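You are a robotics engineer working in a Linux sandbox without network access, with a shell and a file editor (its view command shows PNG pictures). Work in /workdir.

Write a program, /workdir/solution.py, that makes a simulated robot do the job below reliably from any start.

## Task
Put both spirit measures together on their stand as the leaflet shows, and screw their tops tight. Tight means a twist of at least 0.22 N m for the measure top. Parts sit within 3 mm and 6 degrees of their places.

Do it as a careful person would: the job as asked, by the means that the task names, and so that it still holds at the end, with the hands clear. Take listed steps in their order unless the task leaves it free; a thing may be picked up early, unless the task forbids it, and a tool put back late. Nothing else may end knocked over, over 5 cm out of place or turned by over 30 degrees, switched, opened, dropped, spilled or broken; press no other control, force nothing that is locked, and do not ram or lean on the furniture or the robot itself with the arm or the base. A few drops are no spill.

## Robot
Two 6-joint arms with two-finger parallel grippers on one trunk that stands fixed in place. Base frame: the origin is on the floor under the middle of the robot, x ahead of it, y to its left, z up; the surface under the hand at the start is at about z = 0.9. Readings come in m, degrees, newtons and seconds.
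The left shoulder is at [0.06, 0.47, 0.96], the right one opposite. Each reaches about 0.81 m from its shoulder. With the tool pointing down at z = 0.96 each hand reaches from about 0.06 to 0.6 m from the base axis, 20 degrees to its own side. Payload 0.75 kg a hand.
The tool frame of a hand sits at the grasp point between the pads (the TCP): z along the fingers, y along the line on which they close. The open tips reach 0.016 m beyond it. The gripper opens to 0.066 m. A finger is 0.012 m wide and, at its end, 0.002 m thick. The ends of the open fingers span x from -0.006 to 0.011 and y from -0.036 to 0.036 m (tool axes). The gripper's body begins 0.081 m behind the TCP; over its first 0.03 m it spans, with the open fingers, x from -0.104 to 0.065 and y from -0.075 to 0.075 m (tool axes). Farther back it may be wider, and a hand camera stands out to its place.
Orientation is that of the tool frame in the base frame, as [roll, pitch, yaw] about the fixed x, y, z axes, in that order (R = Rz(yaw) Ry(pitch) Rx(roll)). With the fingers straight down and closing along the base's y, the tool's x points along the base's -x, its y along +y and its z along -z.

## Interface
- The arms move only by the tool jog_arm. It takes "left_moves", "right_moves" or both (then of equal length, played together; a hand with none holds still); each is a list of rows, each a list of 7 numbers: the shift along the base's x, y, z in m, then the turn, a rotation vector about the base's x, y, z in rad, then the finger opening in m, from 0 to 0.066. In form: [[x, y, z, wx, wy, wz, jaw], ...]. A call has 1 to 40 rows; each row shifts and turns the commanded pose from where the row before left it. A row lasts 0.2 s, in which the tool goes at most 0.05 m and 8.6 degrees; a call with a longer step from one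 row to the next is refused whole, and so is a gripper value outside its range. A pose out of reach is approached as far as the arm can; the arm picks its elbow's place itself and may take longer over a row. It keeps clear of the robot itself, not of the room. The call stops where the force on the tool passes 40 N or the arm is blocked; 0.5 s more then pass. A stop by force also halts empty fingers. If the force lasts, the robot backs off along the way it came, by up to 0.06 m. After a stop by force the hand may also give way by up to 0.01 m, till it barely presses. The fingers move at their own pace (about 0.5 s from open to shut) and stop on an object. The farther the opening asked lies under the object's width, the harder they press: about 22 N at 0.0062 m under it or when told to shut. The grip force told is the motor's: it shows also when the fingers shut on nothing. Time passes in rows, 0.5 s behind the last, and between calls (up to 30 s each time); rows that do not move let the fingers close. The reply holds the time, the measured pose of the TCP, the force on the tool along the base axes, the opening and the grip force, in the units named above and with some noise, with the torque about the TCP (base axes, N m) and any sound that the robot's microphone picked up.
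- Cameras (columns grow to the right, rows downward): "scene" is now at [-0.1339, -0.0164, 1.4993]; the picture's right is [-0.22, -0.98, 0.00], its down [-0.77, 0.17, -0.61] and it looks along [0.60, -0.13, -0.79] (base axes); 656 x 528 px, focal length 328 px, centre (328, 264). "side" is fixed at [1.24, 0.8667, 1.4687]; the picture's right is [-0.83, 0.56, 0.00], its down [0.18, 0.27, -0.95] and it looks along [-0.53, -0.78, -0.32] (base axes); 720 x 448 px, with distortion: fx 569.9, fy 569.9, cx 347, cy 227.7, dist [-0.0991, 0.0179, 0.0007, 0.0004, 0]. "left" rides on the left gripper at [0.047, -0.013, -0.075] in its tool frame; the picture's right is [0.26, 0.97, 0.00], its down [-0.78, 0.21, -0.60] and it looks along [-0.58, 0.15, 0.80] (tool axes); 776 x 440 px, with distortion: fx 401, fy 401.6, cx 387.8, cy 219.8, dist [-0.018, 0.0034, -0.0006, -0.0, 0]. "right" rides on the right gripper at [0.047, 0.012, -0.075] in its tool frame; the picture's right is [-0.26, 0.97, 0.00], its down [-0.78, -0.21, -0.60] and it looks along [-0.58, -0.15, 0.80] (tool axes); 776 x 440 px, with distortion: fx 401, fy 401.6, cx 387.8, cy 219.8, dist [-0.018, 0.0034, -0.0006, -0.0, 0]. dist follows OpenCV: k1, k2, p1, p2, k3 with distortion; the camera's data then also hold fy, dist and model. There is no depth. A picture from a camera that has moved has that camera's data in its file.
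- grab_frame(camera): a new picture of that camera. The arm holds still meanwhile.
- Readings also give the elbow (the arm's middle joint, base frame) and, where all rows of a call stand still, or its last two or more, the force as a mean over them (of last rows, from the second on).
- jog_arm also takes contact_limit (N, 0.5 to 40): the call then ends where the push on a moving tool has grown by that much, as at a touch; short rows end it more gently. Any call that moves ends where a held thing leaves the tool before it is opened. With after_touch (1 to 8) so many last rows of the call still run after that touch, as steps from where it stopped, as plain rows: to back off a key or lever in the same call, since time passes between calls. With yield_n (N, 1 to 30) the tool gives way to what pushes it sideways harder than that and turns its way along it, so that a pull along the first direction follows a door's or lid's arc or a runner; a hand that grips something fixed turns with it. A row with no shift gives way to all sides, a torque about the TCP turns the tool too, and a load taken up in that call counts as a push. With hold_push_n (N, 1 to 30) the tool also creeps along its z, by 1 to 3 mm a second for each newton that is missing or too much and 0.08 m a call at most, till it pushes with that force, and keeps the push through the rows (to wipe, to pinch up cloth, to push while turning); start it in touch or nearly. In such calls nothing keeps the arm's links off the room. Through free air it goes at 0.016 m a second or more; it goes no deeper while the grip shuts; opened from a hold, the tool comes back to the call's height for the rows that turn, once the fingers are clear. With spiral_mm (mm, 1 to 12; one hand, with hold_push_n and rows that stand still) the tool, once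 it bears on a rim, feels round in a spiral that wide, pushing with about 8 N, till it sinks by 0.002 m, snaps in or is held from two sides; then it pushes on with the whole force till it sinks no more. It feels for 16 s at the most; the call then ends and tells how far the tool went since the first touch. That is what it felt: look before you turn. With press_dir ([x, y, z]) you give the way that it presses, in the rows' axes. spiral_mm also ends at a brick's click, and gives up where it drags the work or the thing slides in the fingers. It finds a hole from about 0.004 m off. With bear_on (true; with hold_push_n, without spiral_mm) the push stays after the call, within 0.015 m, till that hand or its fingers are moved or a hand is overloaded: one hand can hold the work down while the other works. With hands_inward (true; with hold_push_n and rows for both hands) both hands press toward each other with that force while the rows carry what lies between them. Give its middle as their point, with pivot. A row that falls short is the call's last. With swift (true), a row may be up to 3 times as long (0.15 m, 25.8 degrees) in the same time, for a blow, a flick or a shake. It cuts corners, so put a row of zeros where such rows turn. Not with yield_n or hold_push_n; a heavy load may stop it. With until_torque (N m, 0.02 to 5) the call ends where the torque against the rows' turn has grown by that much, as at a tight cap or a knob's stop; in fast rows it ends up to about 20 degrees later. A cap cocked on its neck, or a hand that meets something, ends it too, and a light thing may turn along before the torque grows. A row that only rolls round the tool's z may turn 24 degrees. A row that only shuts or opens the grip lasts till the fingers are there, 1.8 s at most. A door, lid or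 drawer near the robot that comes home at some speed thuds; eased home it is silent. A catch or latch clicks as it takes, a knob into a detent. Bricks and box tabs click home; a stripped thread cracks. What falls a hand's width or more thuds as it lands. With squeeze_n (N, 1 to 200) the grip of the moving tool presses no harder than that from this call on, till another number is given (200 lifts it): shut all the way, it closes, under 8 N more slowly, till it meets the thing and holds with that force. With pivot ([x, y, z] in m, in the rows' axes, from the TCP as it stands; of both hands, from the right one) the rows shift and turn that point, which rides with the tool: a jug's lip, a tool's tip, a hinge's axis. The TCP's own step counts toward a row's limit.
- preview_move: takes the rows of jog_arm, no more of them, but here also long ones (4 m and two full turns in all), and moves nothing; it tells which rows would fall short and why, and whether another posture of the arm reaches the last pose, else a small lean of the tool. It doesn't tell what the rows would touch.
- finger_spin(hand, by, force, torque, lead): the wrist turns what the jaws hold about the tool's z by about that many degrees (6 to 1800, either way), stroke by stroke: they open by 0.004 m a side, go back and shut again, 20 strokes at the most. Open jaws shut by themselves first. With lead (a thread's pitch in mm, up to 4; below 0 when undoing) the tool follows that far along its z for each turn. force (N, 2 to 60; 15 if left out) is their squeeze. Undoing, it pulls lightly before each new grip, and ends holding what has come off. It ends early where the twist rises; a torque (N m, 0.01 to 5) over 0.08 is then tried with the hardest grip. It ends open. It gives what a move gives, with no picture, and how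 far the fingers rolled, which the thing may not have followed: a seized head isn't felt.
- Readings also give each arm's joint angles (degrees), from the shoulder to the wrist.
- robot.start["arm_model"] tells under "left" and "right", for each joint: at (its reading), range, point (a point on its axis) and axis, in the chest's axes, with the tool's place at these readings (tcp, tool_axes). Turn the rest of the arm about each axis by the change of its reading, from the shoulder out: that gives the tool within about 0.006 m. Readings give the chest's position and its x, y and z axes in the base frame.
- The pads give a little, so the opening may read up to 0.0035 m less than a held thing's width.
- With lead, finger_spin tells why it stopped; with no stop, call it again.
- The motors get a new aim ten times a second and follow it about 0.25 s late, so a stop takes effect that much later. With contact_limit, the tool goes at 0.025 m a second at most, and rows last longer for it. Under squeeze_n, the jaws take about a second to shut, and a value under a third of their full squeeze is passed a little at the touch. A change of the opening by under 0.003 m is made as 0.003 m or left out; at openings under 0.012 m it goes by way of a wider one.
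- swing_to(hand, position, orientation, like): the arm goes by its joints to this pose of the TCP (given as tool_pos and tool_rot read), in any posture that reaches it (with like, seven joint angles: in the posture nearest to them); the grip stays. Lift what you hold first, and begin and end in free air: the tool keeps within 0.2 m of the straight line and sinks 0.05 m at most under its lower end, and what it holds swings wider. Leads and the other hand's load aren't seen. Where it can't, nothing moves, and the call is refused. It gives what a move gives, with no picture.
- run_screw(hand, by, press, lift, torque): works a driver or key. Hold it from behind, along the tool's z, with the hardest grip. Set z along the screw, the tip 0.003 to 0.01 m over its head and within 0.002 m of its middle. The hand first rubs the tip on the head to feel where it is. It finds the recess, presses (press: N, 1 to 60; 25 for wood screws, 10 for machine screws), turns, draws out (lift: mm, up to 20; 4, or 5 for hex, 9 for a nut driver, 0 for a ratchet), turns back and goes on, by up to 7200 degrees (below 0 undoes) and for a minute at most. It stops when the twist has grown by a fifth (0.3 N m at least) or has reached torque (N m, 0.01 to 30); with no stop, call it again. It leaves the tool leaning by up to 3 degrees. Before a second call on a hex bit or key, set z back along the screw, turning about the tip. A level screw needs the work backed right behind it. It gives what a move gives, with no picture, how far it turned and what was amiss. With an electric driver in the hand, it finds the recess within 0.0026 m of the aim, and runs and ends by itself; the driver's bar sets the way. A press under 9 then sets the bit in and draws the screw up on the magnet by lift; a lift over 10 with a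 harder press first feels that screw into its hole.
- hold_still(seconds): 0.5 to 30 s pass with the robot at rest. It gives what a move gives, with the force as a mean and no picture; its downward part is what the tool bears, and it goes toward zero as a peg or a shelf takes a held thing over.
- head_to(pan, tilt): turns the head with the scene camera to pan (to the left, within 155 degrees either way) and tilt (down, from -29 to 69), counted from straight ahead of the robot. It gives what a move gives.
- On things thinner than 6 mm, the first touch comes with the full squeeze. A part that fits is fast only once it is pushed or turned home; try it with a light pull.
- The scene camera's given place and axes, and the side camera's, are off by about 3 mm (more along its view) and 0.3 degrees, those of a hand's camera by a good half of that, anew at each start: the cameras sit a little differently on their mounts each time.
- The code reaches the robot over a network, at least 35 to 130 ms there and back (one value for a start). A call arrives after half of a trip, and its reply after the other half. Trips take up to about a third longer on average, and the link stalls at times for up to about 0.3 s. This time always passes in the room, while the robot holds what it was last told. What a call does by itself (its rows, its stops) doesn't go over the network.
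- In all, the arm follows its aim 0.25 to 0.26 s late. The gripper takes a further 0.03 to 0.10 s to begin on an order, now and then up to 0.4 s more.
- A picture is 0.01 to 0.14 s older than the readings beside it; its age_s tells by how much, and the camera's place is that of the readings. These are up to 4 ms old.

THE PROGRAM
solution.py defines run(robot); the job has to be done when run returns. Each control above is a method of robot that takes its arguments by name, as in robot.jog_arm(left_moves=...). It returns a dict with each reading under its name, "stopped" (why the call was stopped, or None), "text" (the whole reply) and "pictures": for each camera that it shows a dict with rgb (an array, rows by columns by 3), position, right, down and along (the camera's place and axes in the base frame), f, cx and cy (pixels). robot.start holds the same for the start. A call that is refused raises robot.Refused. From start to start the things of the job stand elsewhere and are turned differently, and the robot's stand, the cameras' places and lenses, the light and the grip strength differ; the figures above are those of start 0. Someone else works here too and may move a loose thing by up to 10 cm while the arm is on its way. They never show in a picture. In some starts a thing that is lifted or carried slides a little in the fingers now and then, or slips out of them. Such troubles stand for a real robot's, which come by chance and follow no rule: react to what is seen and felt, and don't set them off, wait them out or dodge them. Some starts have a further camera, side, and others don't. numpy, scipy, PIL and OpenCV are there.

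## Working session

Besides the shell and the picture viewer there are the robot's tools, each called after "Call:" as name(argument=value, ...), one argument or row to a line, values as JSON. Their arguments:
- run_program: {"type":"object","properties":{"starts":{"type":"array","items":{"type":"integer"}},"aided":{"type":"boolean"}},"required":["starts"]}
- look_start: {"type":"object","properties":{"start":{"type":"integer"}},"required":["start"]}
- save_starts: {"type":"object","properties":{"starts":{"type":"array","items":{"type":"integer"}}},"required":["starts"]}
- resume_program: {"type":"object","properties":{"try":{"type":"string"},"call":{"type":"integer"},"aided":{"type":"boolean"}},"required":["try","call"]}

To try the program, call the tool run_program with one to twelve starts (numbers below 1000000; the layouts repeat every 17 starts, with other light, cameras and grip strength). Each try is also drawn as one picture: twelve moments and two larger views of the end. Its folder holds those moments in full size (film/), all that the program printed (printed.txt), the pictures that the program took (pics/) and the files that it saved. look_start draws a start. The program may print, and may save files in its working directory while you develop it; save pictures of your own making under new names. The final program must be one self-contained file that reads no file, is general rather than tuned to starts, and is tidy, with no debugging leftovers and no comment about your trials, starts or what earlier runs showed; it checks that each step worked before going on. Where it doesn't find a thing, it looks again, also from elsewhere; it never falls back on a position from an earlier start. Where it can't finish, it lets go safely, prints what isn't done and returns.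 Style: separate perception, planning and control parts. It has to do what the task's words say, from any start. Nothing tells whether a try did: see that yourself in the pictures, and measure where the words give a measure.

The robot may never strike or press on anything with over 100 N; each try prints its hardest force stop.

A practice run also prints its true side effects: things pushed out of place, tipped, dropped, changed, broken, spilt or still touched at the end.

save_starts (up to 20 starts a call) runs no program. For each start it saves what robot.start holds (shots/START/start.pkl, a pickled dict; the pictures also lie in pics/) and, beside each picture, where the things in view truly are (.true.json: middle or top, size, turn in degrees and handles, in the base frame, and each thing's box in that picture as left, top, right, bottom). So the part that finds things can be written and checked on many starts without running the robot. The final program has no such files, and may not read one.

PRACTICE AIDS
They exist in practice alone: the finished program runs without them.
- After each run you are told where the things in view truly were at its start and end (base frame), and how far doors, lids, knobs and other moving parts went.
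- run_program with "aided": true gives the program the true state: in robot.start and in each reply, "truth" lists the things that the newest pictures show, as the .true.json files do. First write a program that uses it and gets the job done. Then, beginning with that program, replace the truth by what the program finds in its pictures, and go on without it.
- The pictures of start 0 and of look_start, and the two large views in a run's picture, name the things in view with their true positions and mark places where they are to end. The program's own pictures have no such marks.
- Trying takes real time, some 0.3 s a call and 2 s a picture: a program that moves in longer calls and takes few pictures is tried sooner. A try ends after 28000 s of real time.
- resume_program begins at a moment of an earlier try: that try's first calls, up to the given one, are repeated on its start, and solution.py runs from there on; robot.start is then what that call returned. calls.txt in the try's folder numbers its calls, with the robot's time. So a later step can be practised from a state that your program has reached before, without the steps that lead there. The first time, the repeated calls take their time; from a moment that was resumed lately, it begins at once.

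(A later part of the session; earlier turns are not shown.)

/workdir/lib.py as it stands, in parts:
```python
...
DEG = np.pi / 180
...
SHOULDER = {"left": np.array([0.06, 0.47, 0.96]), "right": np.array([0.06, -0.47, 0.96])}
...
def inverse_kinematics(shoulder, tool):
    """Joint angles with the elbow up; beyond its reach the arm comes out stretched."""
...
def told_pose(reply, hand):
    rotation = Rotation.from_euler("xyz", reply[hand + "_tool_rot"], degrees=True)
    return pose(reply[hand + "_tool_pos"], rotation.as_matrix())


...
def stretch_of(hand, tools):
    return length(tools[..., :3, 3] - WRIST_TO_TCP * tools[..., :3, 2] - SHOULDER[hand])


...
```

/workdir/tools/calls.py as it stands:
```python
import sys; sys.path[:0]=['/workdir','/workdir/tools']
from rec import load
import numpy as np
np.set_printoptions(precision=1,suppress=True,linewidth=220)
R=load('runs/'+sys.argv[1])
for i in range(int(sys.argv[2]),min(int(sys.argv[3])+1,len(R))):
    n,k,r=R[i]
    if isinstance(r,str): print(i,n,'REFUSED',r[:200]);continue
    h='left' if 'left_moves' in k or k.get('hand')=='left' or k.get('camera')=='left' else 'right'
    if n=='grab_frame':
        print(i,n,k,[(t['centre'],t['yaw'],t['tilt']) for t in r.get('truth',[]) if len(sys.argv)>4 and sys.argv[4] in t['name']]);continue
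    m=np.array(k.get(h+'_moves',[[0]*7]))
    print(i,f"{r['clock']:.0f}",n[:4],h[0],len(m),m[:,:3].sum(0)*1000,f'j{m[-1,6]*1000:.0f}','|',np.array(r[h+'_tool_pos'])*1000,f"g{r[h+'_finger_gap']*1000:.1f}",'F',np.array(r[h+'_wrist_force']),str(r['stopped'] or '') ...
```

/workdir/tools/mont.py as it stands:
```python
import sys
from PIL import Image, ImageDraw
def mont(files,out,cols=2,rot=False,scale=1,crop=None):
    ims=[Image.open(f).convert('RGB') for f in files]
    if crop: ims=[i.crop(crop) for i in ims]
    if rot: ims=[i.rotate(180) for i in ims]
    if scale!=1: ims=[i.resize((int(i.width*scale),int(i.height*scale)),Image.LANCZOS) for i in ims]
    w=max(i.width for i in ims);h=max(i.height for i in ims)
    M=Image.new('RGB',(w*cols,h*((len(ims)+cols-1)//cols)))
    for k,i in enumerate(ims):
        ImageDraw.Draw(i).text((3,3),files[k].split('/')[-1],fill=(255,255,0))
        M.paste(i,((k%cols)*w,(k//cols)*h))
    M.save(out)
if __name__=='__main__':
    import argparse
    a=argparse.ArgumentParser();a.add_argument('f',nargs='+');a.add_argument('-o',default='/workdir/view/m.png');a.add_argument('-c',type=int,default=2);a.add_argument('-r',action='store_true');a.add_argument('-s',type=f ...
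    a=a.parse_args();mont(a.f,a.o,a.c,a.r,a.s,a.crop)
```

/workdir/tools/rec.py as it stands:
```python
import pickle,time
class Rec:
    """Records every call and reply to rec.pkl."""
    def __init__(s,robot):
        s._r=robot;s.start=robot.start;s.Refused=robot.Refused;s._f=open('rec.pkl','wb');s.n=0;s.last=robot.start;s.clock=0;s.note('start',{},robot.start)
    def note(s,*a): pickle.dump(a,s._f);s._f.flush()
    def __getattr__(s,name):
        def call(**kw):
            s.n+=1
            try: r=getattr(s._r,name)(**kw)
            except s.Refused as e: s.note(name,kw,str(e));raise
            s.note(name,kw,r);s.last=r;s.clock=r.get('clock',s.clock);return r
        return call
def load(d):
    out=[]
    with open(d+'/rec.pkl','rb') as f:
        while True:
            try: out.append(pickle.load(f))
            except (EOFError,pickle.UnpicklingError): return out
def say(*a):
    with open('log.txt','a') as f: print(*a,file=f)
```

```bash
cd /workdir; python3 tools/calls.py 030_start135 440 470 | cut -c1-260; ls runs/030_start135/film; ls runs/030_start135/o04[3-9]*
```

```text
440 860 jog_ r 2 [ 0.2  2.4 -0.1] j0 | [ 367.6 -100.5 1045.7] g42.2 F [ 0.  -0.8  1. ] 
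441 861 jog_ r 2 [ 2.  -1.   0.1] j0 | [ 369.7 -100.7 1044.8] g42.2 F [-1.8 -2.  -1.6] 
442 862 jog_ r 2 [-2.  -0.7  0. ] j0 | [ 368.1 -101.5 1043.7] g42.2 F [-2.9 -4.  -2.5] 
443 864 jog_ r 5 [-0.7 -1.   5.9] j0 | [ 369.4 -100.  1038.9] g42.2 F [6.8 7.4 5.4] 
444 865 jog_ r 2 [0. 0. 0.] j66 | [ 369.3 -100.  1039. ] g65.9 F [5.3 7.2 2.5] 
445 870 jog_ r 20 [  2.5  -1.8 -12.7] j66 | [ 368.5 -104.3 1038.3] g65.9 F [-6.1 -7.2 -2.6] 
446 871 jog_ r 5 [-1.7  4.2  2.5] j66 | [ 369.3  -98.3 1028.7] g65.9 F [7.1 8.2 3.6] 
447 873 jog_ r 2 [-0.8 -3.  -0.1] j66 | [ 368.7 -100.3 1028.8] g65.9 F [4.4 5.1 0.8] 
448 883 fing r 1 [0 0 0] j0 | [ 366.7 -100.4 1029.1] g65.6 F [5.3 5.1 1.1] 
449 891 jog_ r 37 [ 2.5  1.7 -0.6] j66 | [ 370.9  -98.3 1025.7] g65.6 F [4.7 5.7 1.4] 
450 893 jog_ r 5 [-2.7 -6.3 18.3] j66 | [ 367.6 -103.1 1044.6] g65.6 F [6.5 9.4 3.5] 
451 894 jog_ r 2 [1.3 2.2 0.2] j66 | [ 369.  -101.7 1044.7] g65.6 F [5.8 6.8 2.4] 
452 906 fing r 1 [0 0 0] j0 | [ 365.3  -95.6 1050.8] g22.1 F [-4.3 -4.1 -3.9] 
453 914 jog_ r 37 [  3.9  -6.5 -14.1] j66 | [ 370.5  -99.4 1029. ] g65.9 F [6.3 8.8 3.5] 
454 915 jog_ r 4 [-1.9 -1.5  6.8] j66 | [ 368.8 -100.7 1037.1] g65.9 F [7.8 9.4 3.8] 
455 925 fing r 1 [0 0 0] j0 | [ 361.4  -93.9 1037.4] g64.3 F [-2.  -3.1 -2.9] 
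456 933 jog_ r 37 [ 7.6 -8.4  0.8] j66 | [ 371.5  -99.1 1034. ] g64.3 F [7.  9.6 4.2] 
457 934 jog_ r 3 [-2.9 -1.7  0.3] j66 | [ 368.3 -100.9 1034.6] g64.3 F [ 6.7 10.1  3.7] 
458 945 fing r 1 [0 0 0] j0 | [ 363.   -92.7 1037.7] g64.6 F [-2.  -2.2 -2.5] 
459 953 jog_ r 37 [ 5.8 -9.9  0.7] j66 | [ 373.1 -101.7 1029.7] g64.6 F [5.7 9.  3.6] 
460 954 jog_ r 4 [-4.2  1.1  4.2] j66 | [ 368.9 -100.6 1034.1] g64.6 F [7.5 9.1 3.6] 
461 1011 fing r 1 [0 0 0] j0 | [ 350.7  -99.2 1028. ] g0.0 F [-3.7  2.2  0.2] the grip shut on nothing
462 1016 jog_ r 22 [20.8 -1.3  0.1] j66 | [ 383.8 -108.6 1036. ] g65.9 F [3.  0.  0.7] 
463 1018 jog_ r 8 [-19.2   6.5   8.1] j66 | [ 368.9 -102.4 1034.6] g65.9 F [12.   8.6  7. ] 
464 1019 jog_ r 2 [-0.5  2.3 -0. ] j66 | [ 369.1 -101.9 1033.9] g65.6 F [9.9 4.3 5.6] 
465 1020 jog_ r 2 [-0.   1.3  0. ] j66 | [ 368.8 -101.7 1033.9] g65.6 F [5.9 0.6 1.1] 
466 1021 jog_ r 2 [0.3 1.1 0. ] j66 | [ 367.6 -100.8 1034. ] g65.6 F [ 5.3 -1.  -0.7] 
467 1026 fing r 1 [0 0 0] j0 | [ 366.4  -98.4 1034.6] g0.0 F [ 5.1 -0.3  0.7] the jaws are shut, and hold nothing
468 1028 jog_ r 3 [ 5.1 -2.1 -6.5] j66 | [ 370.6 -104.9 1035.4] g65.3 F [ -4.2 -13.   -4.8] 
469 1029 jog_ r 4 [-5.   6.  -5.5] j66 | [ 371.  -104.1 1035. ] g64.0 F [ 4.1 -7.9 12.5] 
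470 1030 jog_ r 3 [-1.6  4.1 -0.4] j66 | [ 371.  -103.8 1035. ] g63.7 F [  0.4 -14.    7.9] 
00_0s.png
01_57s.png
02_186s.png
03_298s.png
04_573s.png
05_883s.png
06_1252s.png
07_1542s.png
08_2116s.png
09_2605s.png
10_3378s.png
11_3726s.png
runs/030_start135/o0433_held.jpg
runs/030_start135/o0435_held.jpg
runs/030_start135/o0435_stand.jpg
runs/030_start135/o0489_stand.jpg
runs/030_start135/o0491_stand.jpg
runs/030_start135/o0493_stand.jpg
runs/030_start135/o0495_stand.jpg
runs/030_start135/o0497_stand.jpg
```

```bash
cd /workdir; python3 tools/mont.py runs/030_start135/o0489_stand.jpg runs/030_start135/o0491_stand.jpg runs/030_start143/o0610_stand.jpg runs/030_start143/o0612_stand.jpg -o /tmp/m.png; cat tools/rec.py; cat tools/calls.py
```

```text
import pickle,time
class Rec:
    """Records every call and reply to rec.pkl."""
    def __init__(s,robot):
        s._r=robot;s.start=robot.start;s.Refused=robot.Refused;s._f=open('rec.pkl','wb');s.n=0;s.last=robot.start;s.clock=0;s.note('start',{},robot.start)
    def note(s,*a): pickle.dump(a,s._f);s._f.flush()
    def __getattr__(s,name):
        def call(**kw):
            s.n+=1
            try: r=getattr(s._r,name)(**kw)
            except s.Refused as e: s.note(name,kw,str(e));raise
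            s.note(name,kw,r);s.last=r;s.clock=r.get('clock',s.clock);return r
        return call
def load(d):
    out=[]
    with open(d+'/rec.pkl','rb') as f:
        while True:
            try: out.append(pickle.load(f))
            except (EOFError,pickle.UnpicklingError): return out
def say(*a):
    with open('log.txt','a') as f: print(*a,file=f)
import sys; sys.path[:0]=['/workdir','/workdir/tools']
from rec import load
import numpy as np
np.set_printoptions(precision=1,suppress=True,linewidth=220)
R=load('runs/'+sys.argv[1])
for i in range(int(sys.argv[2]),min(int(sys.argv[3])+1,len(R))):
    n,k,r=R[i]
    if isinstance(r,str): print(i,n,'REFUSED',r[:200]);continue
    h='left' if 'left_moves' in k or k.get('hand')=='left' or k.get('camera')=='left' else 'right'
    if n=='grab_frame':
        print(i,n,k,[(t['centre'],t['yaw'],t['tilt']) for t in r.get('truth',[]) if len(sys.argv)>4 and sys.argv[4] in t['name']]);continue
    m=np.array(k.get(h+'_moves',[[0]*7]))
    print(i,f"{r['clock']:.0f}",n[:4],h[0],len(m),m[:,:3].sum(0)*1000,f'j{m[-1,6]*1000:.0f}','|',np.array(r[h+'_tool_pos'])*1000,f"g{r[h+'_finger_gap']*1000:.1f}",'F',np.array(r[h+'_wrist_force']),str(r['stopped'] or '')[:130])
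```

View /tmp/m.png

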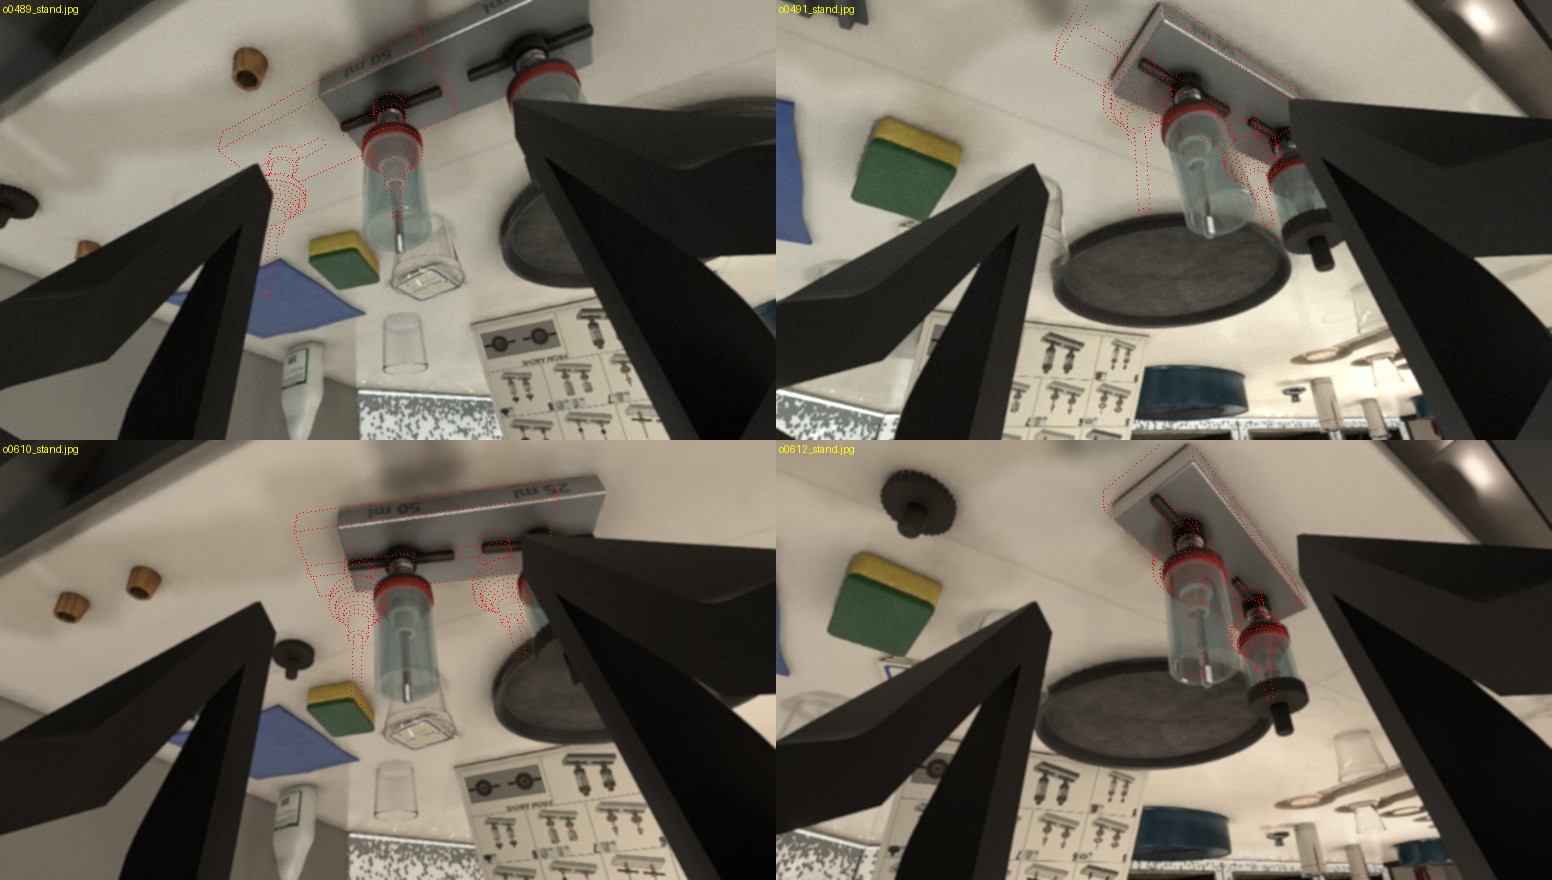

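```bash
cd /workdir; cat > /tmp/sp.py <<'E'
import sys; sys.path[:0]=['/workdir','/workdir/tools']
from rec import load
from lib import *
np.set_printoptions(precision=1,suppress=True,linewidth=220)
for s in sys.argv[1:]:
    R=load('runs/'+s); print('---',s)
    for i,(n,k,r) in enumerate(R):
        if n=='finger_spin':
            h=k['hand'];p=R[i-1][2]
            a,b=told_pose(p,h),told_pose(r,h)
            ja,jb=[inverse_kinematics(SHOULDER[h],t)/DEG for t in (a,b)]
            print(i,h[0],f"{r['clock']-p['clock']:3.0f}s by{k['by']:.0f} roll {ja[5]:.0f}>{jb[5]:.0f} rolled {r['fingers rolled']:.0f} n{r['strokes']} z{a[2,3]*1000:.0f} str{stretch_of(h,a)*1000:.0f}",(b-a)[:3,3]*1000,f"g{r[h+'_finger_gap']*1000:.0f}",'F0',np.array(p[h+'_wrist_force']).round(0),str(r['stopped'] or '')[:28])
E
python3 /tmp/sp.py 030_start13{2,3,4,5,6,7} 
```

```text
--- 030_start132
564 r  10s by280 roll -140>140 rolled 280 n2 z1032 str556 [-2.2  0.3  0.6] g66 F0 [6. 6. 2.] 
570 r  11s by280 roll -140>140 rolled 280 n2 z1047 str554 [-1.9  1.9  3. ] g22 F0 [ 0.  0. -2.] 
573 r  20s by280 roll -140>14 rolled 203 n2 z1042 str558 [-4.9  1.4  4.9] g13 F0 [7. 8. 3.] the grip shut on nothing
576 r  10s by280 roll -140>141 rolled 280 n2 z1030 str556 [-6.7  8.6  3.2] g64 F0 [8. 8. 3.] 
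579 r  41s by280 roll -140>13 rolled 84 n3 z1034 str555 [-11.9   0.2 -10.4] g66 F0 [7. 8. 2.] the twist at the wrist rose 
586 r  13s by160 roll -20>-15 rolled 0 n2 z1034 str557 [-0.2  0.2  0.1] g64 F0 [6. 5. 4.] the twist at the wrist rose 
641 r  10s by281 roll -141>140 rolled 281 n2 z1056 str511 [-1.5  0.8  0.8] g66 F0 [6. 5. 1.] 
645 r  10s by280 roll -140>140 rolled 280 n2 z1064 str507 [-1.1  1.3  0.1] g64 F0 [6. 5. 3.] 
648 r  10s by280 roll -140>140 rolled 280 n2 z1065 str510 [-0.6  0.8  0.1] g66 F0 [6. 5. 4.] 
652 r  10s by280 roll -140>140 rolled 280 n2 z1062 str509 [-0.5  0.3  0.9] g66 F0 [5. 4. 2.] 
658 r   3s by280 roll -140>-140 rolled 0 n0 z1068 str509 [-1.2 -0.7  1.2] g24 F0 [3. 3. 0.] the grip shut on nothing
662 r  12s by280 roll -140>-135 rolled 0 n2 z1060 str509 [ 0.6 -0.9 -0.8] g65 F0 [ 2.  2. -0.] the twist at the wrist rose 
--- 030_start133
428 r  10s by278 roll -138>140 rolled 278 n2 z1034 str558 [-0.6  2.8  2.1] g65 F0 [-5. -8. -3.] 
433 r  10s by279 roll -139>140 rolled 279 n2 z1032 str559 [-3.5  4.   1.3] g64 F0 [1. 2. 1.] 
437 r  10s by278 roll -138>140 rolled 278 n2 z1034 str559 [-4.5  4.1  2.8] g66 F0 [6. 7. 3.] 
441 r  10s by278 roll -138>141 rolled 278 n2 z1035 str559 [-4.3  2.5  3.5] g65 F0 [5. 9. 3.] 
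445 r  43s by278 roll -138>9 rolled 80 n2 z1043 str559 [-9.8 -7.6 48.8] g66 F0 [6. 9. 3.] the force on the tool change
448 r  14s by279 roll -139>-116 rolled 12 n2 z1031 str560 [ 3.  -0.7 -3.2] g64 F0 [6. 9. 3.] the twist at the wrist rose 
474 r  11s by278 roll -138>140 rolled 278 n2 z1059 str501 [-0.9  2.2 -0.3] g64 F0 [-4. -7. -3.] 
478 r  10s by278 roll -138>140 rolled 278 n2 z1057 str500 [-0.2 -0.1 -0.3] g66 F0 [3. 2. 1.] 
482 r  10s by278 roll -138>140 rolled 278 n2 z1064 str499 [-2.9  1.4  2.3] g66 F0 [5. 5. 2.] 
486 r  22s by278 roll -138>81 rolled 278 n3 z1063 str501 [-1.9 -0.8 -1.2] g66 F0 [6. 7. 4.] 
489 r  15s by278 roll -138>-118 rolled 8 n2 z1060 str500 [ 1.6 -1.3 -0.4] g66 F0 [5. 7. 4.] the twist at the wrist rose 
--- 030_start134
618 r  10s by285 roll -145>140 rolled 285 n2 z1031 str475 [-0.8 -0.8 -0.3] g66 F0 [6. 5. 3.] 
622 r  11s by285 roll -145>140 rolled 285 n2 z1032 str472 [-0.3  0.3 -0.2] g66 F0 [6. 4. 3.] 
627 r  10s by284 roll -144>141 rolled 284 n2 z1032 str473 [-1.1  1.2 -0.1] g66 F0 [4. 4. 1.] 
631 r  10s by284 roll -144>140 rolled 284 n2 z1032 str474 [-0.4  0.2  0.4] g66 F0 [6. 5. 2.] 
635 r  18s by285 roll -145>-123 rolled 39 n1 z1040 str475 [-5.7 -8.2  0.3] g66 F0 [5. 4. 2.] the force on the tool change
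638 r  15s by285 roll -145>-115 rolled 29 n2 z1032 str476 [0.4 1.3 0.3] g66 F0 [-6. -5. -2.] the twist at the wrist rose 
645 r  22s by165 roll -25>-2 rolled 7 n2 z1029 str474 [1.2 0.7 1.3] g66 F0 [6. 5. 2.] the twist at the wrist rose 
685 r  10s by285 roll -145>140 rolled 285 n2 z1054 str563 [0.1 2.6 1.3] g66 F0 [-0. -0. -2.] 
689 r  37s by284 roll -144>57 rolled 180 n2 z1066 str560 [-3.1  0.6 23.4] g64 F0 [ 8. 10.  5.] the force on the tool change
693 r  10s by285 roll -145>140 rolled 285 n2 z1056 str561 [-0.2 -0.4  1.1] g65 F0 [8. 8. 5.] 
697 r  10s by285 roll -145>140 rolled 284 n2 z1059 str561 [-1.9  1.1  0.8] g64 F0 [6. 8. 3.] 
701 r  43s by285 roll -145>12 rolled 85 n3 z1065 str561 [ -2.6   0.5 -18.9] g66 F0 [9. 9. 4.] the twist at the wrist rose 
708 r  28s by165 roll -25>47 rolled 17 n1 z1058 str560 [-2.6  1.4 37.1] g66 F0 [ 9. 10.  4.] the force on the tool change
712 r  16s by285 roll -145>-98 rolled 5 n2 z1042 str560 [ 2.  -4.2 -7.1] g62 F0 [6. 7. 1.] the twist at the wrist rose 
--- 030_start135
448 r  11s by277 roll -137>140 rolled 277 n2 z1029 str553 [-2.  -0.1  0.3] g66 F0 [4. 5. 1.] 
452 r  12s by276 roll -136>141 rolled 276 n2 z1045 str551 [-3.7  6.1  6.1] g22 F0 [6. 7. 2.] 
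455 r  10s by276 roll -136>141 rolled 276 n2 z1037 str553 [-7.4  6.8  0.3] g64 F0 [8. 9. 4.] 
458 r  10s by276 roll -136>140 rolled 276 n2 z1035 str552 [-5.3  8.2  3.1] g65 F0 [ 7. 10.  4.] 
461 r  57s by276 roll -136>17 rolled 82 n3 z1034 str553 [-18.2   1.4  -6.1] g0 F0 [8. 9. 4.] the grip shut on nothing
467 r   5s by277 roll -137>-137 rolled 0 n0 z1034 str551 [-1.2  2.4  0.6] g0 F0 [ 5. -1. -1.] the jaws are shut, and hold 
473 r   5s by275 roll -135>-136 rolled 0 n0 z1035 str552 [-16.1  14.   -3.7] g0 F0 [  1. -18.   3.] the jaws are shut, and hold 
479 r   5s by276 roll -136>-136 rolled 0 n0 z1031 str553 [ 0.1  0.1 -0.4] g0 F0 [-4. -6. -2.] the jaws are shut, and hold 
482 r   5s by276 roll -136>-136 rolled 0 n0 z1030 str552 [-1.7  1.8  0.1] g0 F0 [4. 2. 1.] the jaws are shut, and hold 
485 r   5s by276 roll -136>-136 rolled 0 n0 z1035 str553 [ 0.2 -0.1  0.7] g0 F0 [1. 0. 1.] the jaws are shut, and hold 
511 r  38s by276 roll -136>-59 rolled 12 n2 z1034 str586 [ -0.3  -0.9 -18.5] g66 F0 [ 7. 13.  6.] the twist at the wrist rose 
--- 030_start136
418 r  10s by283 roll -143>140 rolled 283 n2 z1029 str560 [-1.7  0.7  4.1] g65 F0 [6. 7. 1.] 
423 r  12s by283 roll -143>140 rolled 283 n2 z1046 str560 [-3.7  1.6  1.3] g22 F0 [5. 8. 4.] 
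426 r  10s by282 roll -142>140 rolled 282 n2 z1039 str562 [-1.9  0.8  1.2] g66 F0 [ 8. 11.  4.] 
430 r  22s by283 roll -143>80 rolled 229 n2 z1037 str560 [-3.6  1.1  6.4] g12 F0 [7. 9. 3.] the grip shut on nothing
433 r  40s by283 roll -143>6 rolled 80 n2 z1034 str562 [-4.8 -6.6  4.6] g65 F0 [ 8. 10.  3.] the force on the tool change
436 r  14s by283 roll -143>-127 rolled 7 n2 z1030 str561 [-3.4  4.7  1.6] g66 F0 [ 8. 10.  4.] the twist at the wrist rose 
459 r  11s by283 roll -143>140 rolled 283 n2 z1061 str495 [ 0.7 -0.4 -0.8] g66 F0 [-6. -7. -3.] 
462 r  10s by283 roll -143>140 rolled 283 n2 z1056 str495 [-0.4  0.8 -0.9] g66 F0 [5. 7. 3.] 
466 r  10s by283 roll -143>139 rolled 283 n2 z1060 str494 [ 0.7 -0.8  0.2] g64 F0 [6. 8. 3.] 
470 r  20s by283 roll -143>79 rolled 233 n3 z1062 str495 [ 2.9 -3.9 -0.1] g65 F0 [5. 6. 3.] the twist at the wrist rose 
477 r  18s by163 roll -23>-21 rolled 0 n2 z1060 str494 [ 1.6 -0.2 -2.6] g66 F0 [6. 6. 4.] the twist at the wrist rose 
--- 030_start137
577 r  10s by278 roll -138>140 rolled 278 n2 z1028 str561 [-2.6  0.1  2.3] g65 F0 [5. 7. 2.] 
582 r  55s by278 roll -138>175 rolled 225 n2 z1043 str560 [-4.4  0.8 26. ] g66 F0 [4. 4. 1.] the force on the tool change
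586 r  35s by278 roll -138>102 rolled 226 n2 z1036 str561 [-4.3 -0.5 41.7] g66 F0 [7. 9. 3.] the force on the tool change
590 r  10s by278 roll -138>141 rolled 278 n2 z1030 str560 [-6.3  6.6  3.5] g64 F0 [6. 8. 3.] 
594 r  35s by278 roll -138>86 rolled 152 n2 z1035 str561 [-7.2  1.2  9.9] g66 F0 [7. 9. 3.] the force on the tool change
598 r  21s by278 roll -138>-90 rolled 20 n2 z1038 str562 [11.2 -8.7 -0.6] g66 F0 [ 4.  5. -1.] the twist at the wrist rose 
622 r  10s by278 roll -138>140 rolled 278 n2 z1059 str515 [ 2.2  0.3 -1.1] g66 F0 [-7. -6. -4.] 
627 r  10s by278 roll -138>140 rolled 278 n2 z1054 str515 [ 1.  -0.4  0.1] g66 F0 [2. 2. 0.] 
632 r  10s by278 roll -138>140 rolled 278 n2 z1064 str515 [ 0.5 -0.4 -0.8] g66 F0 [5. 3. 2.] 
635 r  10s by277 roll -137>140 rolled 278 n2 z1063 str516 [ 0.6 -1.5 -0.8] g66 F0 [6. 6. 2.] 
638 r  14s by278 roll -138>-125 rolled 7 n2 z1063 str517 [ 0.1 -0.5  1.1] g65 F0 [7. 6. 4.] the twist at the wrist rose 
```

```bash
cd /workdir; python3 - <<'E'
import sys; sys.path[:0]=['/workdir','/workdir/tools']
from rec import load
R=load('runs/030_start133'); print(R[445][1]); print(R[445][2]['text'][:300]); print([l for l in R[445][2]['text'].split('\n') if not l.startswith(('left','chest','head'))])
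E
awk '$1>=500 && $1<=530' runs/030_start135/log.txt | cut -c1-200; grep -n "stand" runs/030_start135/printed.txt | head
```

```text
{'hand': 'right', 'by': 278.39939823307407, 'torque': 0.32, 'lead': 1.0}
clock: 967.8
left_tool_pos: [0.2541, 0.4781, 1.1575]
left_tool_rot: [175.2, 0.9, -178.2]
left_wrist_force: [-0.4, -1.0, 0.7]
left_torque: [0.0, 0.0, 0.02]
left_finger_gap: 0.066
left_grasp_force: 0.0
left_joint angles: [2.6, -28.3, 0.0, 98.0, -5.1, 109.7, 2.6]
left_elbow: [-0.0299, 0.4739, 1.2519]
r
['clock: 967.8', 'right_tool_pos: [0.347, -0.0862, 1.0914]', 'right_tool_rot: [-178.8, 3.9, -135.0]', 'right_wrist_force: [0.4, 0.7, -0.6]', 'right_torque: [-0.01, -0.01, 0.0]', 'right_finger_gap: 0.066', 'right_grasp_force: 0.1', 'right_joint angles: [53.9, 24.3, 0.0, 49.8, -1.8, 102.3, 8.5]', 'right_elbow: [0.165, -0.3259, 1.209]', 'stopped: the force on the tool changed by as much as was asked; the commanded pose is now the measured one', 'fingers rolled: 80.0', 'strokes: 2']
 500  1106   stand 2mm sup 0.20 share 0.99 off 3.6 yaw -0.4
 500  1106   stand 10mm sup 0.33 share 0.83 off 48.9 yaw -5.8
 505  1131   stand 2mm sup 0.57 share 0.99 off 7.7 yaw -0.1
 505  1131   stand 10mm sup 0.59 share 0.99 off 8.5 yaw -0.1
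 505  1131   seat 0.86 [-0.1  0.2  0.3 -0.2 -0.6  0. ] []
 507  1136   stand 2mm sup 0.55 share 0.94 off 0.4 yaw -0.0
 507  1136   stand 10mm sup 0.55 share 0.94 off 0.4 yaw -0.0
 507  1136   seat 0.96 [-0.2  0.2 -0.1 -0.4 -0.5  0. ] []
 511  1184   ~ 38s dz -18.5 the twist at the wrist rose to the torque asked for ['fingers rolled: 12.0', 'strokes: 2']
 512  1186 ?? search measure top
 514  1192   discover 1 [] doubt [('measure top', array([527.2, -85.4]))]
 516  1198   discover 1 [] doubt []
 518  1200   discover 1 [] doubt []
 520  1203   discover 1 [] doubt []
 522  1209   discover 1 [] doubt []
 524  1212   discover 1 [] doubt []
 527  1223   discover 1 [] doubt []
 530  1232   discover 1 [] doubt []
```

```bash
cd /workdir; cat runs/030_start133/printed.txt | cut -c1-300 | head -20; ls runs/030_start133 | grep -v '^o0\|^c0'; python3 - <<'E'
import sys; sys.path[:0]=['/workdir','/workdir/tools']
from rec import load
R=load('runs/030_start133')
for i in (418,451,492):
    print([t for t in R[i][2].get('truth',[]) if 'top' in t['name'] or 'stand' in t['name']])
E
python3 /tmp/sp.py 030_start14{1,2,3} | cut -c1-130; ls runs | grep -E '^02[4-7]'
```

```text
Both measures are put together and their tops are tight.
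calls.txt
film
film.png
log.txt
pics
printed.txt
rec.pkl
solution.py
[{'name': 'measure stand', 'centre': [0.352, -0.134, 0.976], 'size': [0.19, 0.07, 0.152], 'yaw': -96.0, 'tilt': 0, 'foot_top_z': [0.9, 1.052]}, {'name': 'measure top', 'centre': [0.408, -0.269, 0.918], 'size': [0.045, 0.043, 0.036], 'yaw': 139.0, 'tilt': 0, 'foot_top_z': [0.9, 0.936]}]
[{'name': 'measure stand', 'centre': [0.347, -0.132, 0.976], 'size': [0.19, 0.07, 0.152], 'yaw': -94.0, 'tilt': 0, 'foot_top_z': [0.9, 1.052]}, {'name': 'measure top', 'centre': [0.408, -0.269, 0.918], 'size': [0.045, 0.043, 0.036], 'yaw': 139.0, 'tilt': 0, 'foot_top_z': [0.9, 0.936]}]
[{'name': 'measure stand', 'centre': [0.347, -0.134, 0.976], 'size': [0.19, 0.07, 0.152], 'yaw': -95.0, 'tilt': 0, 'foot_top_z': [0.9, 1.052]}, {'name': 'measure top', 'centre': [0.343, -0.186, 1.058], 'size': [0.045, 0.043, 0.036], 'yaw': 134.0, 'tilt': 0, 'foot_top_z': [1.04, 1.076]}]
--- 030_start141
480 r  10s by278 roll -138>140 rolled 278 n2 z1037 str555 [ 0.2 -0.2  1.7] g64 F0 [-1. -1. -3.] 
484 r  10s by278 roll -138>140 rolled 278 n2 z1039 str558 [-1.6  1.6  3. ] g66 F0 [6. 6. 2.] 
488 r  11s by278 roll -138>140 rolled 278 n2 z1036 str558 [-2.4  2.3  4.8] g66 F0 [8. 9. 3.] 
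492 r  10s by279 roll -139>140 rolled 279 n2 z1036 str559 [-5.7  4.6  1.6] g64 F0 [8. 9. 3.] 
496 r  18s by279 roll -139>-79 rolled 28 n1 z1051 str559 [ 7.  -7.4 -5. ] g0 F0 [8. 8. 4.] the grip shut on nothing
499 r  16s by279 roll -139>-98 rolled 33 n2 z1030 str558 [ 3.1 -3.9 -1.3] g65 F0 [-5. -6. -3.] the twist at the wrist rose 
506 r  13s by158 roll -18>-13 rolled 0 n2 z1036 str557 [ 1.2 -1.2  0.5] g65 F0 [5. 4. 2.] the twist at the wrist rose 
549 r  10s by279 roll -139>140 rolled 279 n2 z1059 str506 [-0.8 -0.4  0.3] g66 F0 [6. 4. 2.] 
553 r  10s by279 roll -139>140 rolled 279 n2 z1064 str502 [-0.9  0.4  0.2] g66 F0 [5. 5. 2.] 
557 r  10s by278 roll -138>140 rolled 278 n2 z1065 str503 [ 0.8 -2.  -0.5] g66 F0 [7. 5. 4.] 
561 r  12s by278 roll -138>140 rolled 278 n2 z1075 str505 [-0.7 -0.2  0. ] g22 F0 [6. 5. 3.] 
565 r  14s by278 roll -138>-111 rolled 25 n2 z1066 str504 [-0.3 -1.1 -1. ] g65 F0 [7. 5. 4.] the twist at the wrist rose 
572 r  14s by159 roll -19>3 rolled 7 n2 z1062 str504 [-0.2 -1.6 -0.4] g66 F0 [6. 6. 3.] the twist at the wrist rose 
--- 030_start142
551 r  10s by279 roll -139>140 rolled 279 n2 z1034 str558 [-1.8  0.7  0.7] g66 F0 [5. 8. 4.] 
556 r  10s by278 roll -138>141 rolled 278 n2 z1037 str557 [-2.8  1.2 -0.3] g66 F0 [6. 8. 4.] 
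560 r  22s by278 roll -138>142 rolled 225 n2 z1041 str557 [-5.7  3.8  4.5] g13 F0 [5. 7. 2.] the grip shut on nothing
563 r  68s by278 roll -138>175 rolled 239 n4 z1034 str558 [ -3.7   1.5 -48.6] g66 F0 [ 6. 10.  3.] 
570 r  32s by279 roll -139>118 rolled 187 n3 z1046 str558 [-17.3  13.    0.2] g0 F0 [ 2.  2. -1.] the grip shut on nothing
573 r  42s by278 roll -138>-28 rolled 43 n2 z1037 str559 [ -3.6   4.  -12.7] g66 F0 [ 6. 10.  3.] the twist at the wrist rose 
580 r  40s by158 roll -18>40 rolled 0 n2 z1034 str556 [  2.3   0.  -30.2] g66 F0 [5. 9. 4.] the twist at the wrist rose 
603 r  10s by279 roll -139>140 rolled 279 n2 z1056 str505 [-1.2 -0.6  0. ] g66 F0 [5. 6. 3.] 
607 r  10s by278 roll -138>140 rolled 278 n2 z1066 str502 [ 0.5  0.5 -0.3] g65 F0 [4. 5. 2.] 
610 r  10s by278 roll -138>139 rolled 278 n2 z1064 str505 [ 0.4 -2.4 -0.1] g66 F0 [5. 7. 3.] 
615 r  11s by278 roll -138>140 rolled 278 n2 z1072 str505 [0.5 0.1 0.1] g22 F0 [3. 3. 0.] 
620 r  14s by278 roll -138>-111 rolled 25 n2 z1064 str504 [0.5 0.2 0.2] g65 F0 [2. 3. 0.] the twist at the wrist rose 
628 r  15s by159 roll -19>1 rolled 15 n2 z1060 str504 [ 0.1  0.4 -0.2] g66 F0 [3. 3. 0.] the twist at the wrist rose 
--- 030_start143
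560 r  10s by279 roll -139>140 rolled 279 n2 z1032 str556 [ 0.1 -1.3  0.1] g66 F0 [7. 8. 2.] 
565 r  11s by278 roll -138>140 rolled 278 n2 z1048 str554 [-0.1  0.5  1.5] g22 F0 [ 1.  1. -2.] 
569 r  10s by279 roll -139>140 rolled 279 n2 z1042 str555 [-2.7  0.   1.5] g64 F0 [8. 9. 4.] 
574 r  21s by278 roll -138>88 rolled 226 n2 z1041 str554 [-3.1  1.1  6.1] g13 F0 [ 0.  0. -2.] the grip shut on nothing
577 r  40s by279 roll -139>61 rolled 147 n3 z1035 str556 [-11.3   6.9  -6.3] g66 F0 [ 8. 11.  3.] it turns too hard, or the st
583 r   4s by279 roll -139>-139 rolled 0 n0 z1041 str555 [ 1.2  0.  -0.7] g0 F0 [ 3. -2.  2.] the jaws are shut, and hold 
589 r   4s by279 roll -139>-140 rolled 0 n0 z1043 str558 [-21.4  12.4 -12.9] g0 F0 [ -3. -30.  17.] the jaws are shut, and hold 
594 r   4s by279 roll -139>-138 rolled 0 n0 z1034 str557 [ 9.7 -8.7  0.8] g0 F0 [-4.  6. -5.] the jaws are shut, and hold 
600 r   4s by279 roll -139>-140 rolled 0 n0 z1040 str556 [-18.3  15.3 -10. ] g0 F0 [ -1. -23.   6.] the jaws are shut, and hold 
606 r   4s by279 roll -139>-139 rolled 0 n0 z1040 str558 [2.5 0.1 1.4] g0 F0 [-4. -5. -1.] the jaws are shut, and hold 
633 r  22s by278 roll -138>-89 rolled 23 n2 z1031 str602 [-1.   0.  -6.6] g64 F0 [ 3.  3. -1.] the twist at the wrist rose 
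024_start8
025_start8
026_start8
027_start8
```

```bash
cd /workdir; awk '$1>=715 && $1<=800' runs/030_start134/log.txt | cut -c1-200
```

```text
 715  1588   stand 2mm sup 0.66 share 0.95 off 2.2 yaw 0.8
 715  1588   seat 0.99 [ 0.5  0.8  0.4  0.4 -0.6  0. ] [([0.389, -0.135, 1.058], 105.0, 0)]
 715  1588 == cork collar 25 ml
 715  1588 pick cork collar right [ 511.5 -268.7] [ 0. 10.]
 717  1594   see 1.01 [-0.8 -2.2  0.2] 
 719  1596   see 0.90 [-0.2  0.1  0.9] 
 724  1602   held 0.67 0.67 [ 1.4  0.1  1.3 -1.1 -1.4 -0. ] gap 23.5
 726  1608   held 0.67 0.67 [-0.3 -0.1  0.1 -0.6  1.4  0. ] gap 23.5
 726  1608   stand 2mm sup 0.69 share 0.27 off 1.6 yaw -0.8
 731  1616   rim 150 [-0.4  0.3  4.8] -> [-0.1  1.6 -3.5]
 732  1618   let go [  0.    1.6 127.2] gap 19.9
 736  1622   stand 2mm sup 0.66 share 0.97 off 0.6 yaw 0.2
 736  1622   seat 0.41 [-3.5 -3.8 -0.5 -1.6  9.   0. ] [([0.376, -0.226, 0.011], -6.0, 96)]
 738  1626   stand 2mm sup 0.70 share 0.98 off 0.7 yaw 0.1
 738  1626   seat 0.55 [-0.1 -5.   0.6 -3.8 11.9 -0. ] [([0.376, -0.226, 0.011], -6.0, 96)]
 740  1630   stand 2mm sup 0.66 share 0.77 off 0.6 yaw -0.2
 740  1630   seat 0.43 [ 2.9  0.3 -0.1  1.   0.3  0. ] [([0.376, -0.226, 0.011], -6.0, 96)]
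 742  1636   stand 2mm sup 0.67 share 0.99 off 0.7 yaw -0.1
 742  1636   seat 0.62 [ 2.2 -3.8  1.1 -7.7  7.7 -0. ] [([0.376, -0.226, 0.011], -6.0, 96)]
 744  1644   stand 2mm sup 0.74 share 0.79 off 0.5 yaw -0.0
 744  1644   seat 0.66 [-2.9  0.2 38.4 19.8  1.6 -0. ] [([0.376, -0.226, 0.011], -6.0, 96)]
 744  1644 !! Setback advance the part is not on its seat
 744  1644   draw back
 746  1646 pick cork collar right [ 367.8 -237.5] [ 0. 20.]
 748  1652   see 0.26 [ 0.  -4.3 -2. ] [([0.376, -0.226, 0.011], -6.0, 96), ([0.458, -0.305, 0.91], 115.0, 0)]
 748  1652 !! Setback pick_up the part is not where it was
 748  1652   draw back
 752  1659   stand 2mm sup 0.69 share 0.97 off 0.6 yaw -0.1
 752  1659   seat 0.64 [  2.5  -3.8   0.9 -10.    7.3   0. ] [([0.376, -0.226, 0.011], -6.0, 96)]
 754  1666   stand 2mm sup 0.74 share 0.80 off 0.7 yaw 0.0
 754  1666   seat 0.51 [ 4.9 -1.4  0.1  7.6  3.4 -0. ] [([0.376, -0.226, 0.011], -6.0, 96)]
 756  1671   stand 2mm sup 0.66 share 0.96 off 0.3 yaw 0.0
 756  1671   seat 0.44 [-3.4 -3.8 -0.9 -0.9  9.1  0. ] [([0.376, -0.226, 0.011], -6.0, 96)]
 758  1675   stand 2mm sup 0.70 share 0.98 off 0.9 yaw 0.1
 758  1675   seat 0.60 [-0.2 -4.9  1.1 -3.4 10.9 -0. ] [([0.376, -0.226, 0.011], -6.0, 96)]
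 760  1679   stand 2mm sup 0.65 share 0.78 off 0.3 yaw -0.1
 760  1679   seat 0.39 [ 2.1  0.2 -0.5  0.9  2.4  0. ] [([0.376, -0.226, 0.011], -6.0, 96)]
 760  1679 !! Setback advance the part is not on its seat
 760  1679   draw back
 762  1682 pick cork collar right [ 372.9 -233. ] [-30.  20.]
 764  1685   see 0.18 [-3.4  2.8 -1.8] [([0.376, -0.226, 0.011], -6.0, 96), ([0.458, -0.305, 0.91], 115.0, 0)]
 764  1685 !! Setback pick_up the part is not where it was
 764  1685   draw back
 768  1690   stand 2mm sup 0.70 share 0.97 off 0.7 yaw 0.1
 768  1690   seat 0.48 [ 0.7  2.6  0.3 -1.8  3.2 -0. ] [([0.376, -0.226, 0.011], -6.0, 96)]
 770  1695   stand 2mm sup 0.66 share 0.78 off 0.4 yaw -0.2
 770  1695   seat 0.43 [ 2.4  0.2 -0.8  1.   1.2 -0. ] [([0.376, -0.226, 0.011], -6.0, 96)]
 772  1701   stand 2mm sup 0.67 share 0.99 off 0.4 yaw -0.1
 772  1701   seat 0.62 [ 2.1 -4.2  1.1 -8.7  7.4 -0. ] [([0.376, -0.226, 0.011], -6.0, 96)]
 774  1708   stand 2mm sup 0.74 share 0.80 off 0.2 yaw -0.0
 774  1708   seat 0.65 [-3.5  0.4 39.  20.   1.9  0.1] [([0.376, -0.226, 0.011], -6.0, 96)]
 774  1708 !! Setback advance the part is not on its seat
 774  1708   draw back
 776  1711 pick cork collar right [ 367.5 -238. ] [ 0. 10.]
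 778  1717   see 0.22 [8.2 2.9 0.6] [([0.376, -0.226, 0.011], -6.0, 96), ([0.458, -0.305, 0.91], 115.0, 0)]
 778  1717 !! Setback pick_up the part is not where it was
 778  1717   draw back
 782  1724   stand 2mm sup 0.72 share 0.81 off 0.3 yaw 0.0
 782  1724   seat 0.50 [ 4.3 -1.5  0.7  3.   2.4  0. ] [([0.376, -0.226, 0.011], -6.0, 96)]
 784  1729   stand 2mm sup 0.66 share 0.95 off 0.3 yaw 0.1
 784  1729   seat 0.34 [-1.  -0.9 -1.2  2.5 -2.2  0. ] [([0.376, -0.226, 0.011], -6.0, 96)]
 786  1732   stand 2mm sup 0.69 share 0.98 off 0.5 yaw 0.0
 786  1732   seat 0.52 [ 0.7  1.8 -0.4 -2.2  1.3 -0. ] [([0.376, -0.226, 0.011], -6.0, 96)]
 788  1737   stand 2mm sup 0.67 share 0.79 off 0.3 yaw -0.2
 788  1737   seat 0.48 [-4.5 -1.6 12.9 -2.3 -5.1  0. ] [([0.376, -0.226, 0.011], -6.0, 96)]
 790  1743   stand 2mm sup 0.67 share 0.99 off 0.5 yaw -0.1
 790  1743   seat 0.53 [ 1.8 -4.2  1.3 -6.8  7.4  0. ] [([0.376, -0.226, 0.011], -6.0, 96)]
 790  1743 ?? search cork collar
 792  1748   discover 1 [] doubt []
 794  1753   discover 1 [] doubt []
 796  1756   discover 1 [] doubt []
 798  1762   discover 1 [] doubt []
 800  1766   discover 1 [] doubt []
```

```bash
cd /workdir; grep -v 'discover 1 \[\] doubt \[\]' runs/030_start139/log.txt | cut -c1-170 | awk '$1<=560' | grep -v 'held\|stand 2mm\|see ' | head -90
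```

```text
  29    61   discover 12 10 doubt [('measure top', array([ 487.8, -473.9])), ('seal ring', array([ 527.9, -319. ])), ('plunger', array([526.3, 304.3]))]
  29    61   discover 12 ['spring'] doubt [('seal ring', array([ 528.6, -321. ])), ('measure top', array([ 485.9, -475.6])), ('plunger', array([523.3, 304.5]))]
  31    94   discover 1 ['seal ring'] doubt []
  33    96   discover 1 ['measure top'] doubt []
  36   102   discover 1 [] doubt [('plunger', array([522.4, 302.9]))]
  39   110   discover 1 ['plunger'] doubt []
  42   117   discover 1 [] doubt [('short chamber', array([495.5, 211.5]))]
  42   117 ?? search plunger
  44   120   discover 1 [] doubt [('short chamber', array([495.2, 212.5])), ('plunger', array([522.5, 303.5]))]
  46   123   discover 1 [] doubt [('short chamber', array([495.4, 211.5]))]
  48   125   discover 1 [] doubt [('plunger', array([522.2, 303.1]))]
  54   137   discover 1 [] doubt [('short chamber', array([495.1, 211.6])), ('plunger', array([522.2, 303.2]))]
  56   140   discover 1 [] doubt [('short chamber', array([495.3, 211.3]))]
  58   142   discover 1 [] doubt [('plunger', array([522.6, 302.7]))]
  67   160   discover 1 [] doubt [('short chamber', array([ 630.4, -181.4]))]
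  72   172   discover 1 [] doubt [('plunger', array([522.5, 303. ])), ('short chamber', array([496.6, 211.3]))]
  74   174   discover 1 [] doubt [('plunger', array([522.5, 302.7]))]
  76   176   discover 1 [] doubt [('short chamber', array([495.2, 211.3]))]
  78   180   discover 1 [] doubt [('plunger', array([523., 305.])), ('short chamber', array([494.3, 212.8]))]
  80   185   discover 1 [] doubt [('plunger', array([522.6, 302.7]))]
  82   187   discover 1 [] doubt [('short chamber', array([495.2, 211.5]))]
  87   196   discover 1 [] doubt [('short chamber', array([ 629.8, -164.9])), ('short chamber', array([ 670.9, -153.3]))]
  89   201   discover 1 [] doubt [('short chamber', array([ 613.1, -138.3]))]
  94   211   discover 1 [] doubt [('short chamber', array([493.6, 211.3])), ('plunger', array([521.9, 303. ]))]
  96   214   discover 1 [] doubt [('short chamber', array([495.1, 211.5]))]
  98   216   discover 1 [] doubt [('plunger', array([522.2, 303.1]))]
 111   247   discover 1 [] doubt [('short chamber', array([ 641.9, -163.1]))]
 126   284   discover 1 [] doubt [('short chamber', array([498.8, 209.1])), ('plunger', array([523.3, 302.3]))]
 128   287   discover 1 [] doubt [('short chamber', array([494.9, 211.7]))]
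 130   289   discover 1 [] doubt [('plunger', array([522.8, 302.7]))]
 138   309   discover 1 [] doubt [('short chamber', array([494.3, 211.9])), ('plunger', array([521.8, 303.6]))]
 140   312   discover 1 [] doubt [('short chamber', array([495.6, 211.2]))]
 142   314   discover 1 [] doubt [('plunger', array([522.4, 302.9]))]
 154   338   discover 1 [] doubt [('plunger', array([525.3, 301. ]))]
 156   342   discover 1 [] doubt [('plunger', array([522.3, 303.2]))]
 166   365   discover 1 [] doubt [('plunger', array([524.5, 301.5]))]
 168   369   discover 1 [] doubt [('plunger', array([522. , 303.1]))]
 178   392 !! Setback search a plunger is not to be found
 178   392   draw back
 180   395 ?? search plunger
 182   401   discover 1 [] doubt [('short chamber', array([494.3, 207.3]))]
 190   418   discover 1 [] doubt [('short chamber', array([495.7, 211.6])), ('plunger', array([522.2, 303.1]))]
 192   422   discover 1 [] doubt [('short chamber', array([493.3, 202.1]))]
 194   425   discover 1 ['plunger'] doubt []
 194   425    found after 3 [(array([419.7, -79.3,   0. ]), [1.0, 0.0]), (array([521., 302.,  -0.]), [1.0, 0.0])]
 194   425 ?? search short chamber
 196   430   discover 1 [] doubt [('short chamber', array([495.7, 211.6]))]
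 198   434   discover 1 [] doubt [('short chamber', array([492.9, 201.8]))]
 200   439   discover 1 [] doubt [('short chamber', array([495.5, 211.7]))]
 202   444   discover 1 [] doubt [('short chamber', array([492.9, 201.7]))]
 214   478   discover 1 [] doubt [('short chamber', array([493.8, 209.7]))]
 218   486   discover 1 [] doubt [('short chamber', array([494.5, 212.6]))]
 226   510   discover 1 [] doubt [('short chamber', array([494.5, 203.7]))]
 236   536   discover 1 [] doubt [('short chamber', array([493.5, 211.8]))]
 238   540   discover 1 [] doubt [('short chamber', array([493.1, 202.6]))]
 240   543   discover 1 [] doubt [('short chamber', array([495.5, 206.6]))]
 242   546   discover 1 [] doubt [('short chamber', array([492.9, 207.8]))]
 254   574   discover 1 [] doubt [('short chamber', array([496.5, 199.4]))]
 265   597   discover 1 [] doubt [('short chamber', array([ 629.6, -186. ]))]
 284   641   discover 1 [] doubt [('short chamber', array([494.5, 211.8]))]
 288   650   discover 1 [] doubt [('short chamber', array([502.2, 197. ]))]
 303   687   discover 1 [] doubt [('short chamber', array([ 649.7, -163.8]))]
 314   714 !! Setback search a short chamber is not to be found
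 314   714   draw back
 316   716 ?? search short chamber
 318   721   discover 1 [] doubt [('short chamber', array([496. , 211.7]))]
 320   725   discover 1 ['short chamber'] doubt []
 320   725    found after 1 [(array([493.7, 213.1,  -0. ]), [1.0, 0.0])]
 320   725 survey 16 [556.2  66.2 277.1] cpu 107
 320   725 == push bar 25 ml
 320   725 pick push bar left [424.4 118.7] [ 2.8 35. ]
 335   751   rim 126 [-0.  -0.1  0.7] -> [-0.3 -0.1 -7.1]
 338   756   rim 52 [-0.4  0.3  3.7] -> [-0.1 -0.1 -6.8]
 340   760   let go [ 0.5  0.5 24.4] gap 23.2
 344   767   seat 1.11 [-0.5  0.3 -0.5  2.4  0.8 -3. ] [([0.553, 0.118, 0.928], -86.0, 0)]
 344   767 == bring
 344   767 pick tall chamber right [ 595.3 -175.8] [ 0. 30.]
 360   795   let go z 2.6 gap 39.5
 362   798   down [ 600.  -257.5]
 362   798 pick measure top right [ 559.8 -100.6] [ 0. 30.]
 378   824   let go z 2.2 gap 43.5
 380   826   down [ 589.3 -378.7]
 380   826 pick cork collar right [ 416.2 -371.7] [ 0. 10.]
 393   846   let go z 1.0 gap 23.0
 395   848   down [ 449.7 -420.2]
 395   848 pick cork collar right [ 435.8 -167.6] [ 0. 10.]
 408   868   let go z 1.3 gap 23.0
 410   871   down [ 410.3 -150.7]
 410   871 pick valve body right [ 427.1 -230. ] [ 0. 10.]
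 423   894   let go z 2.7 gap 36.5
```

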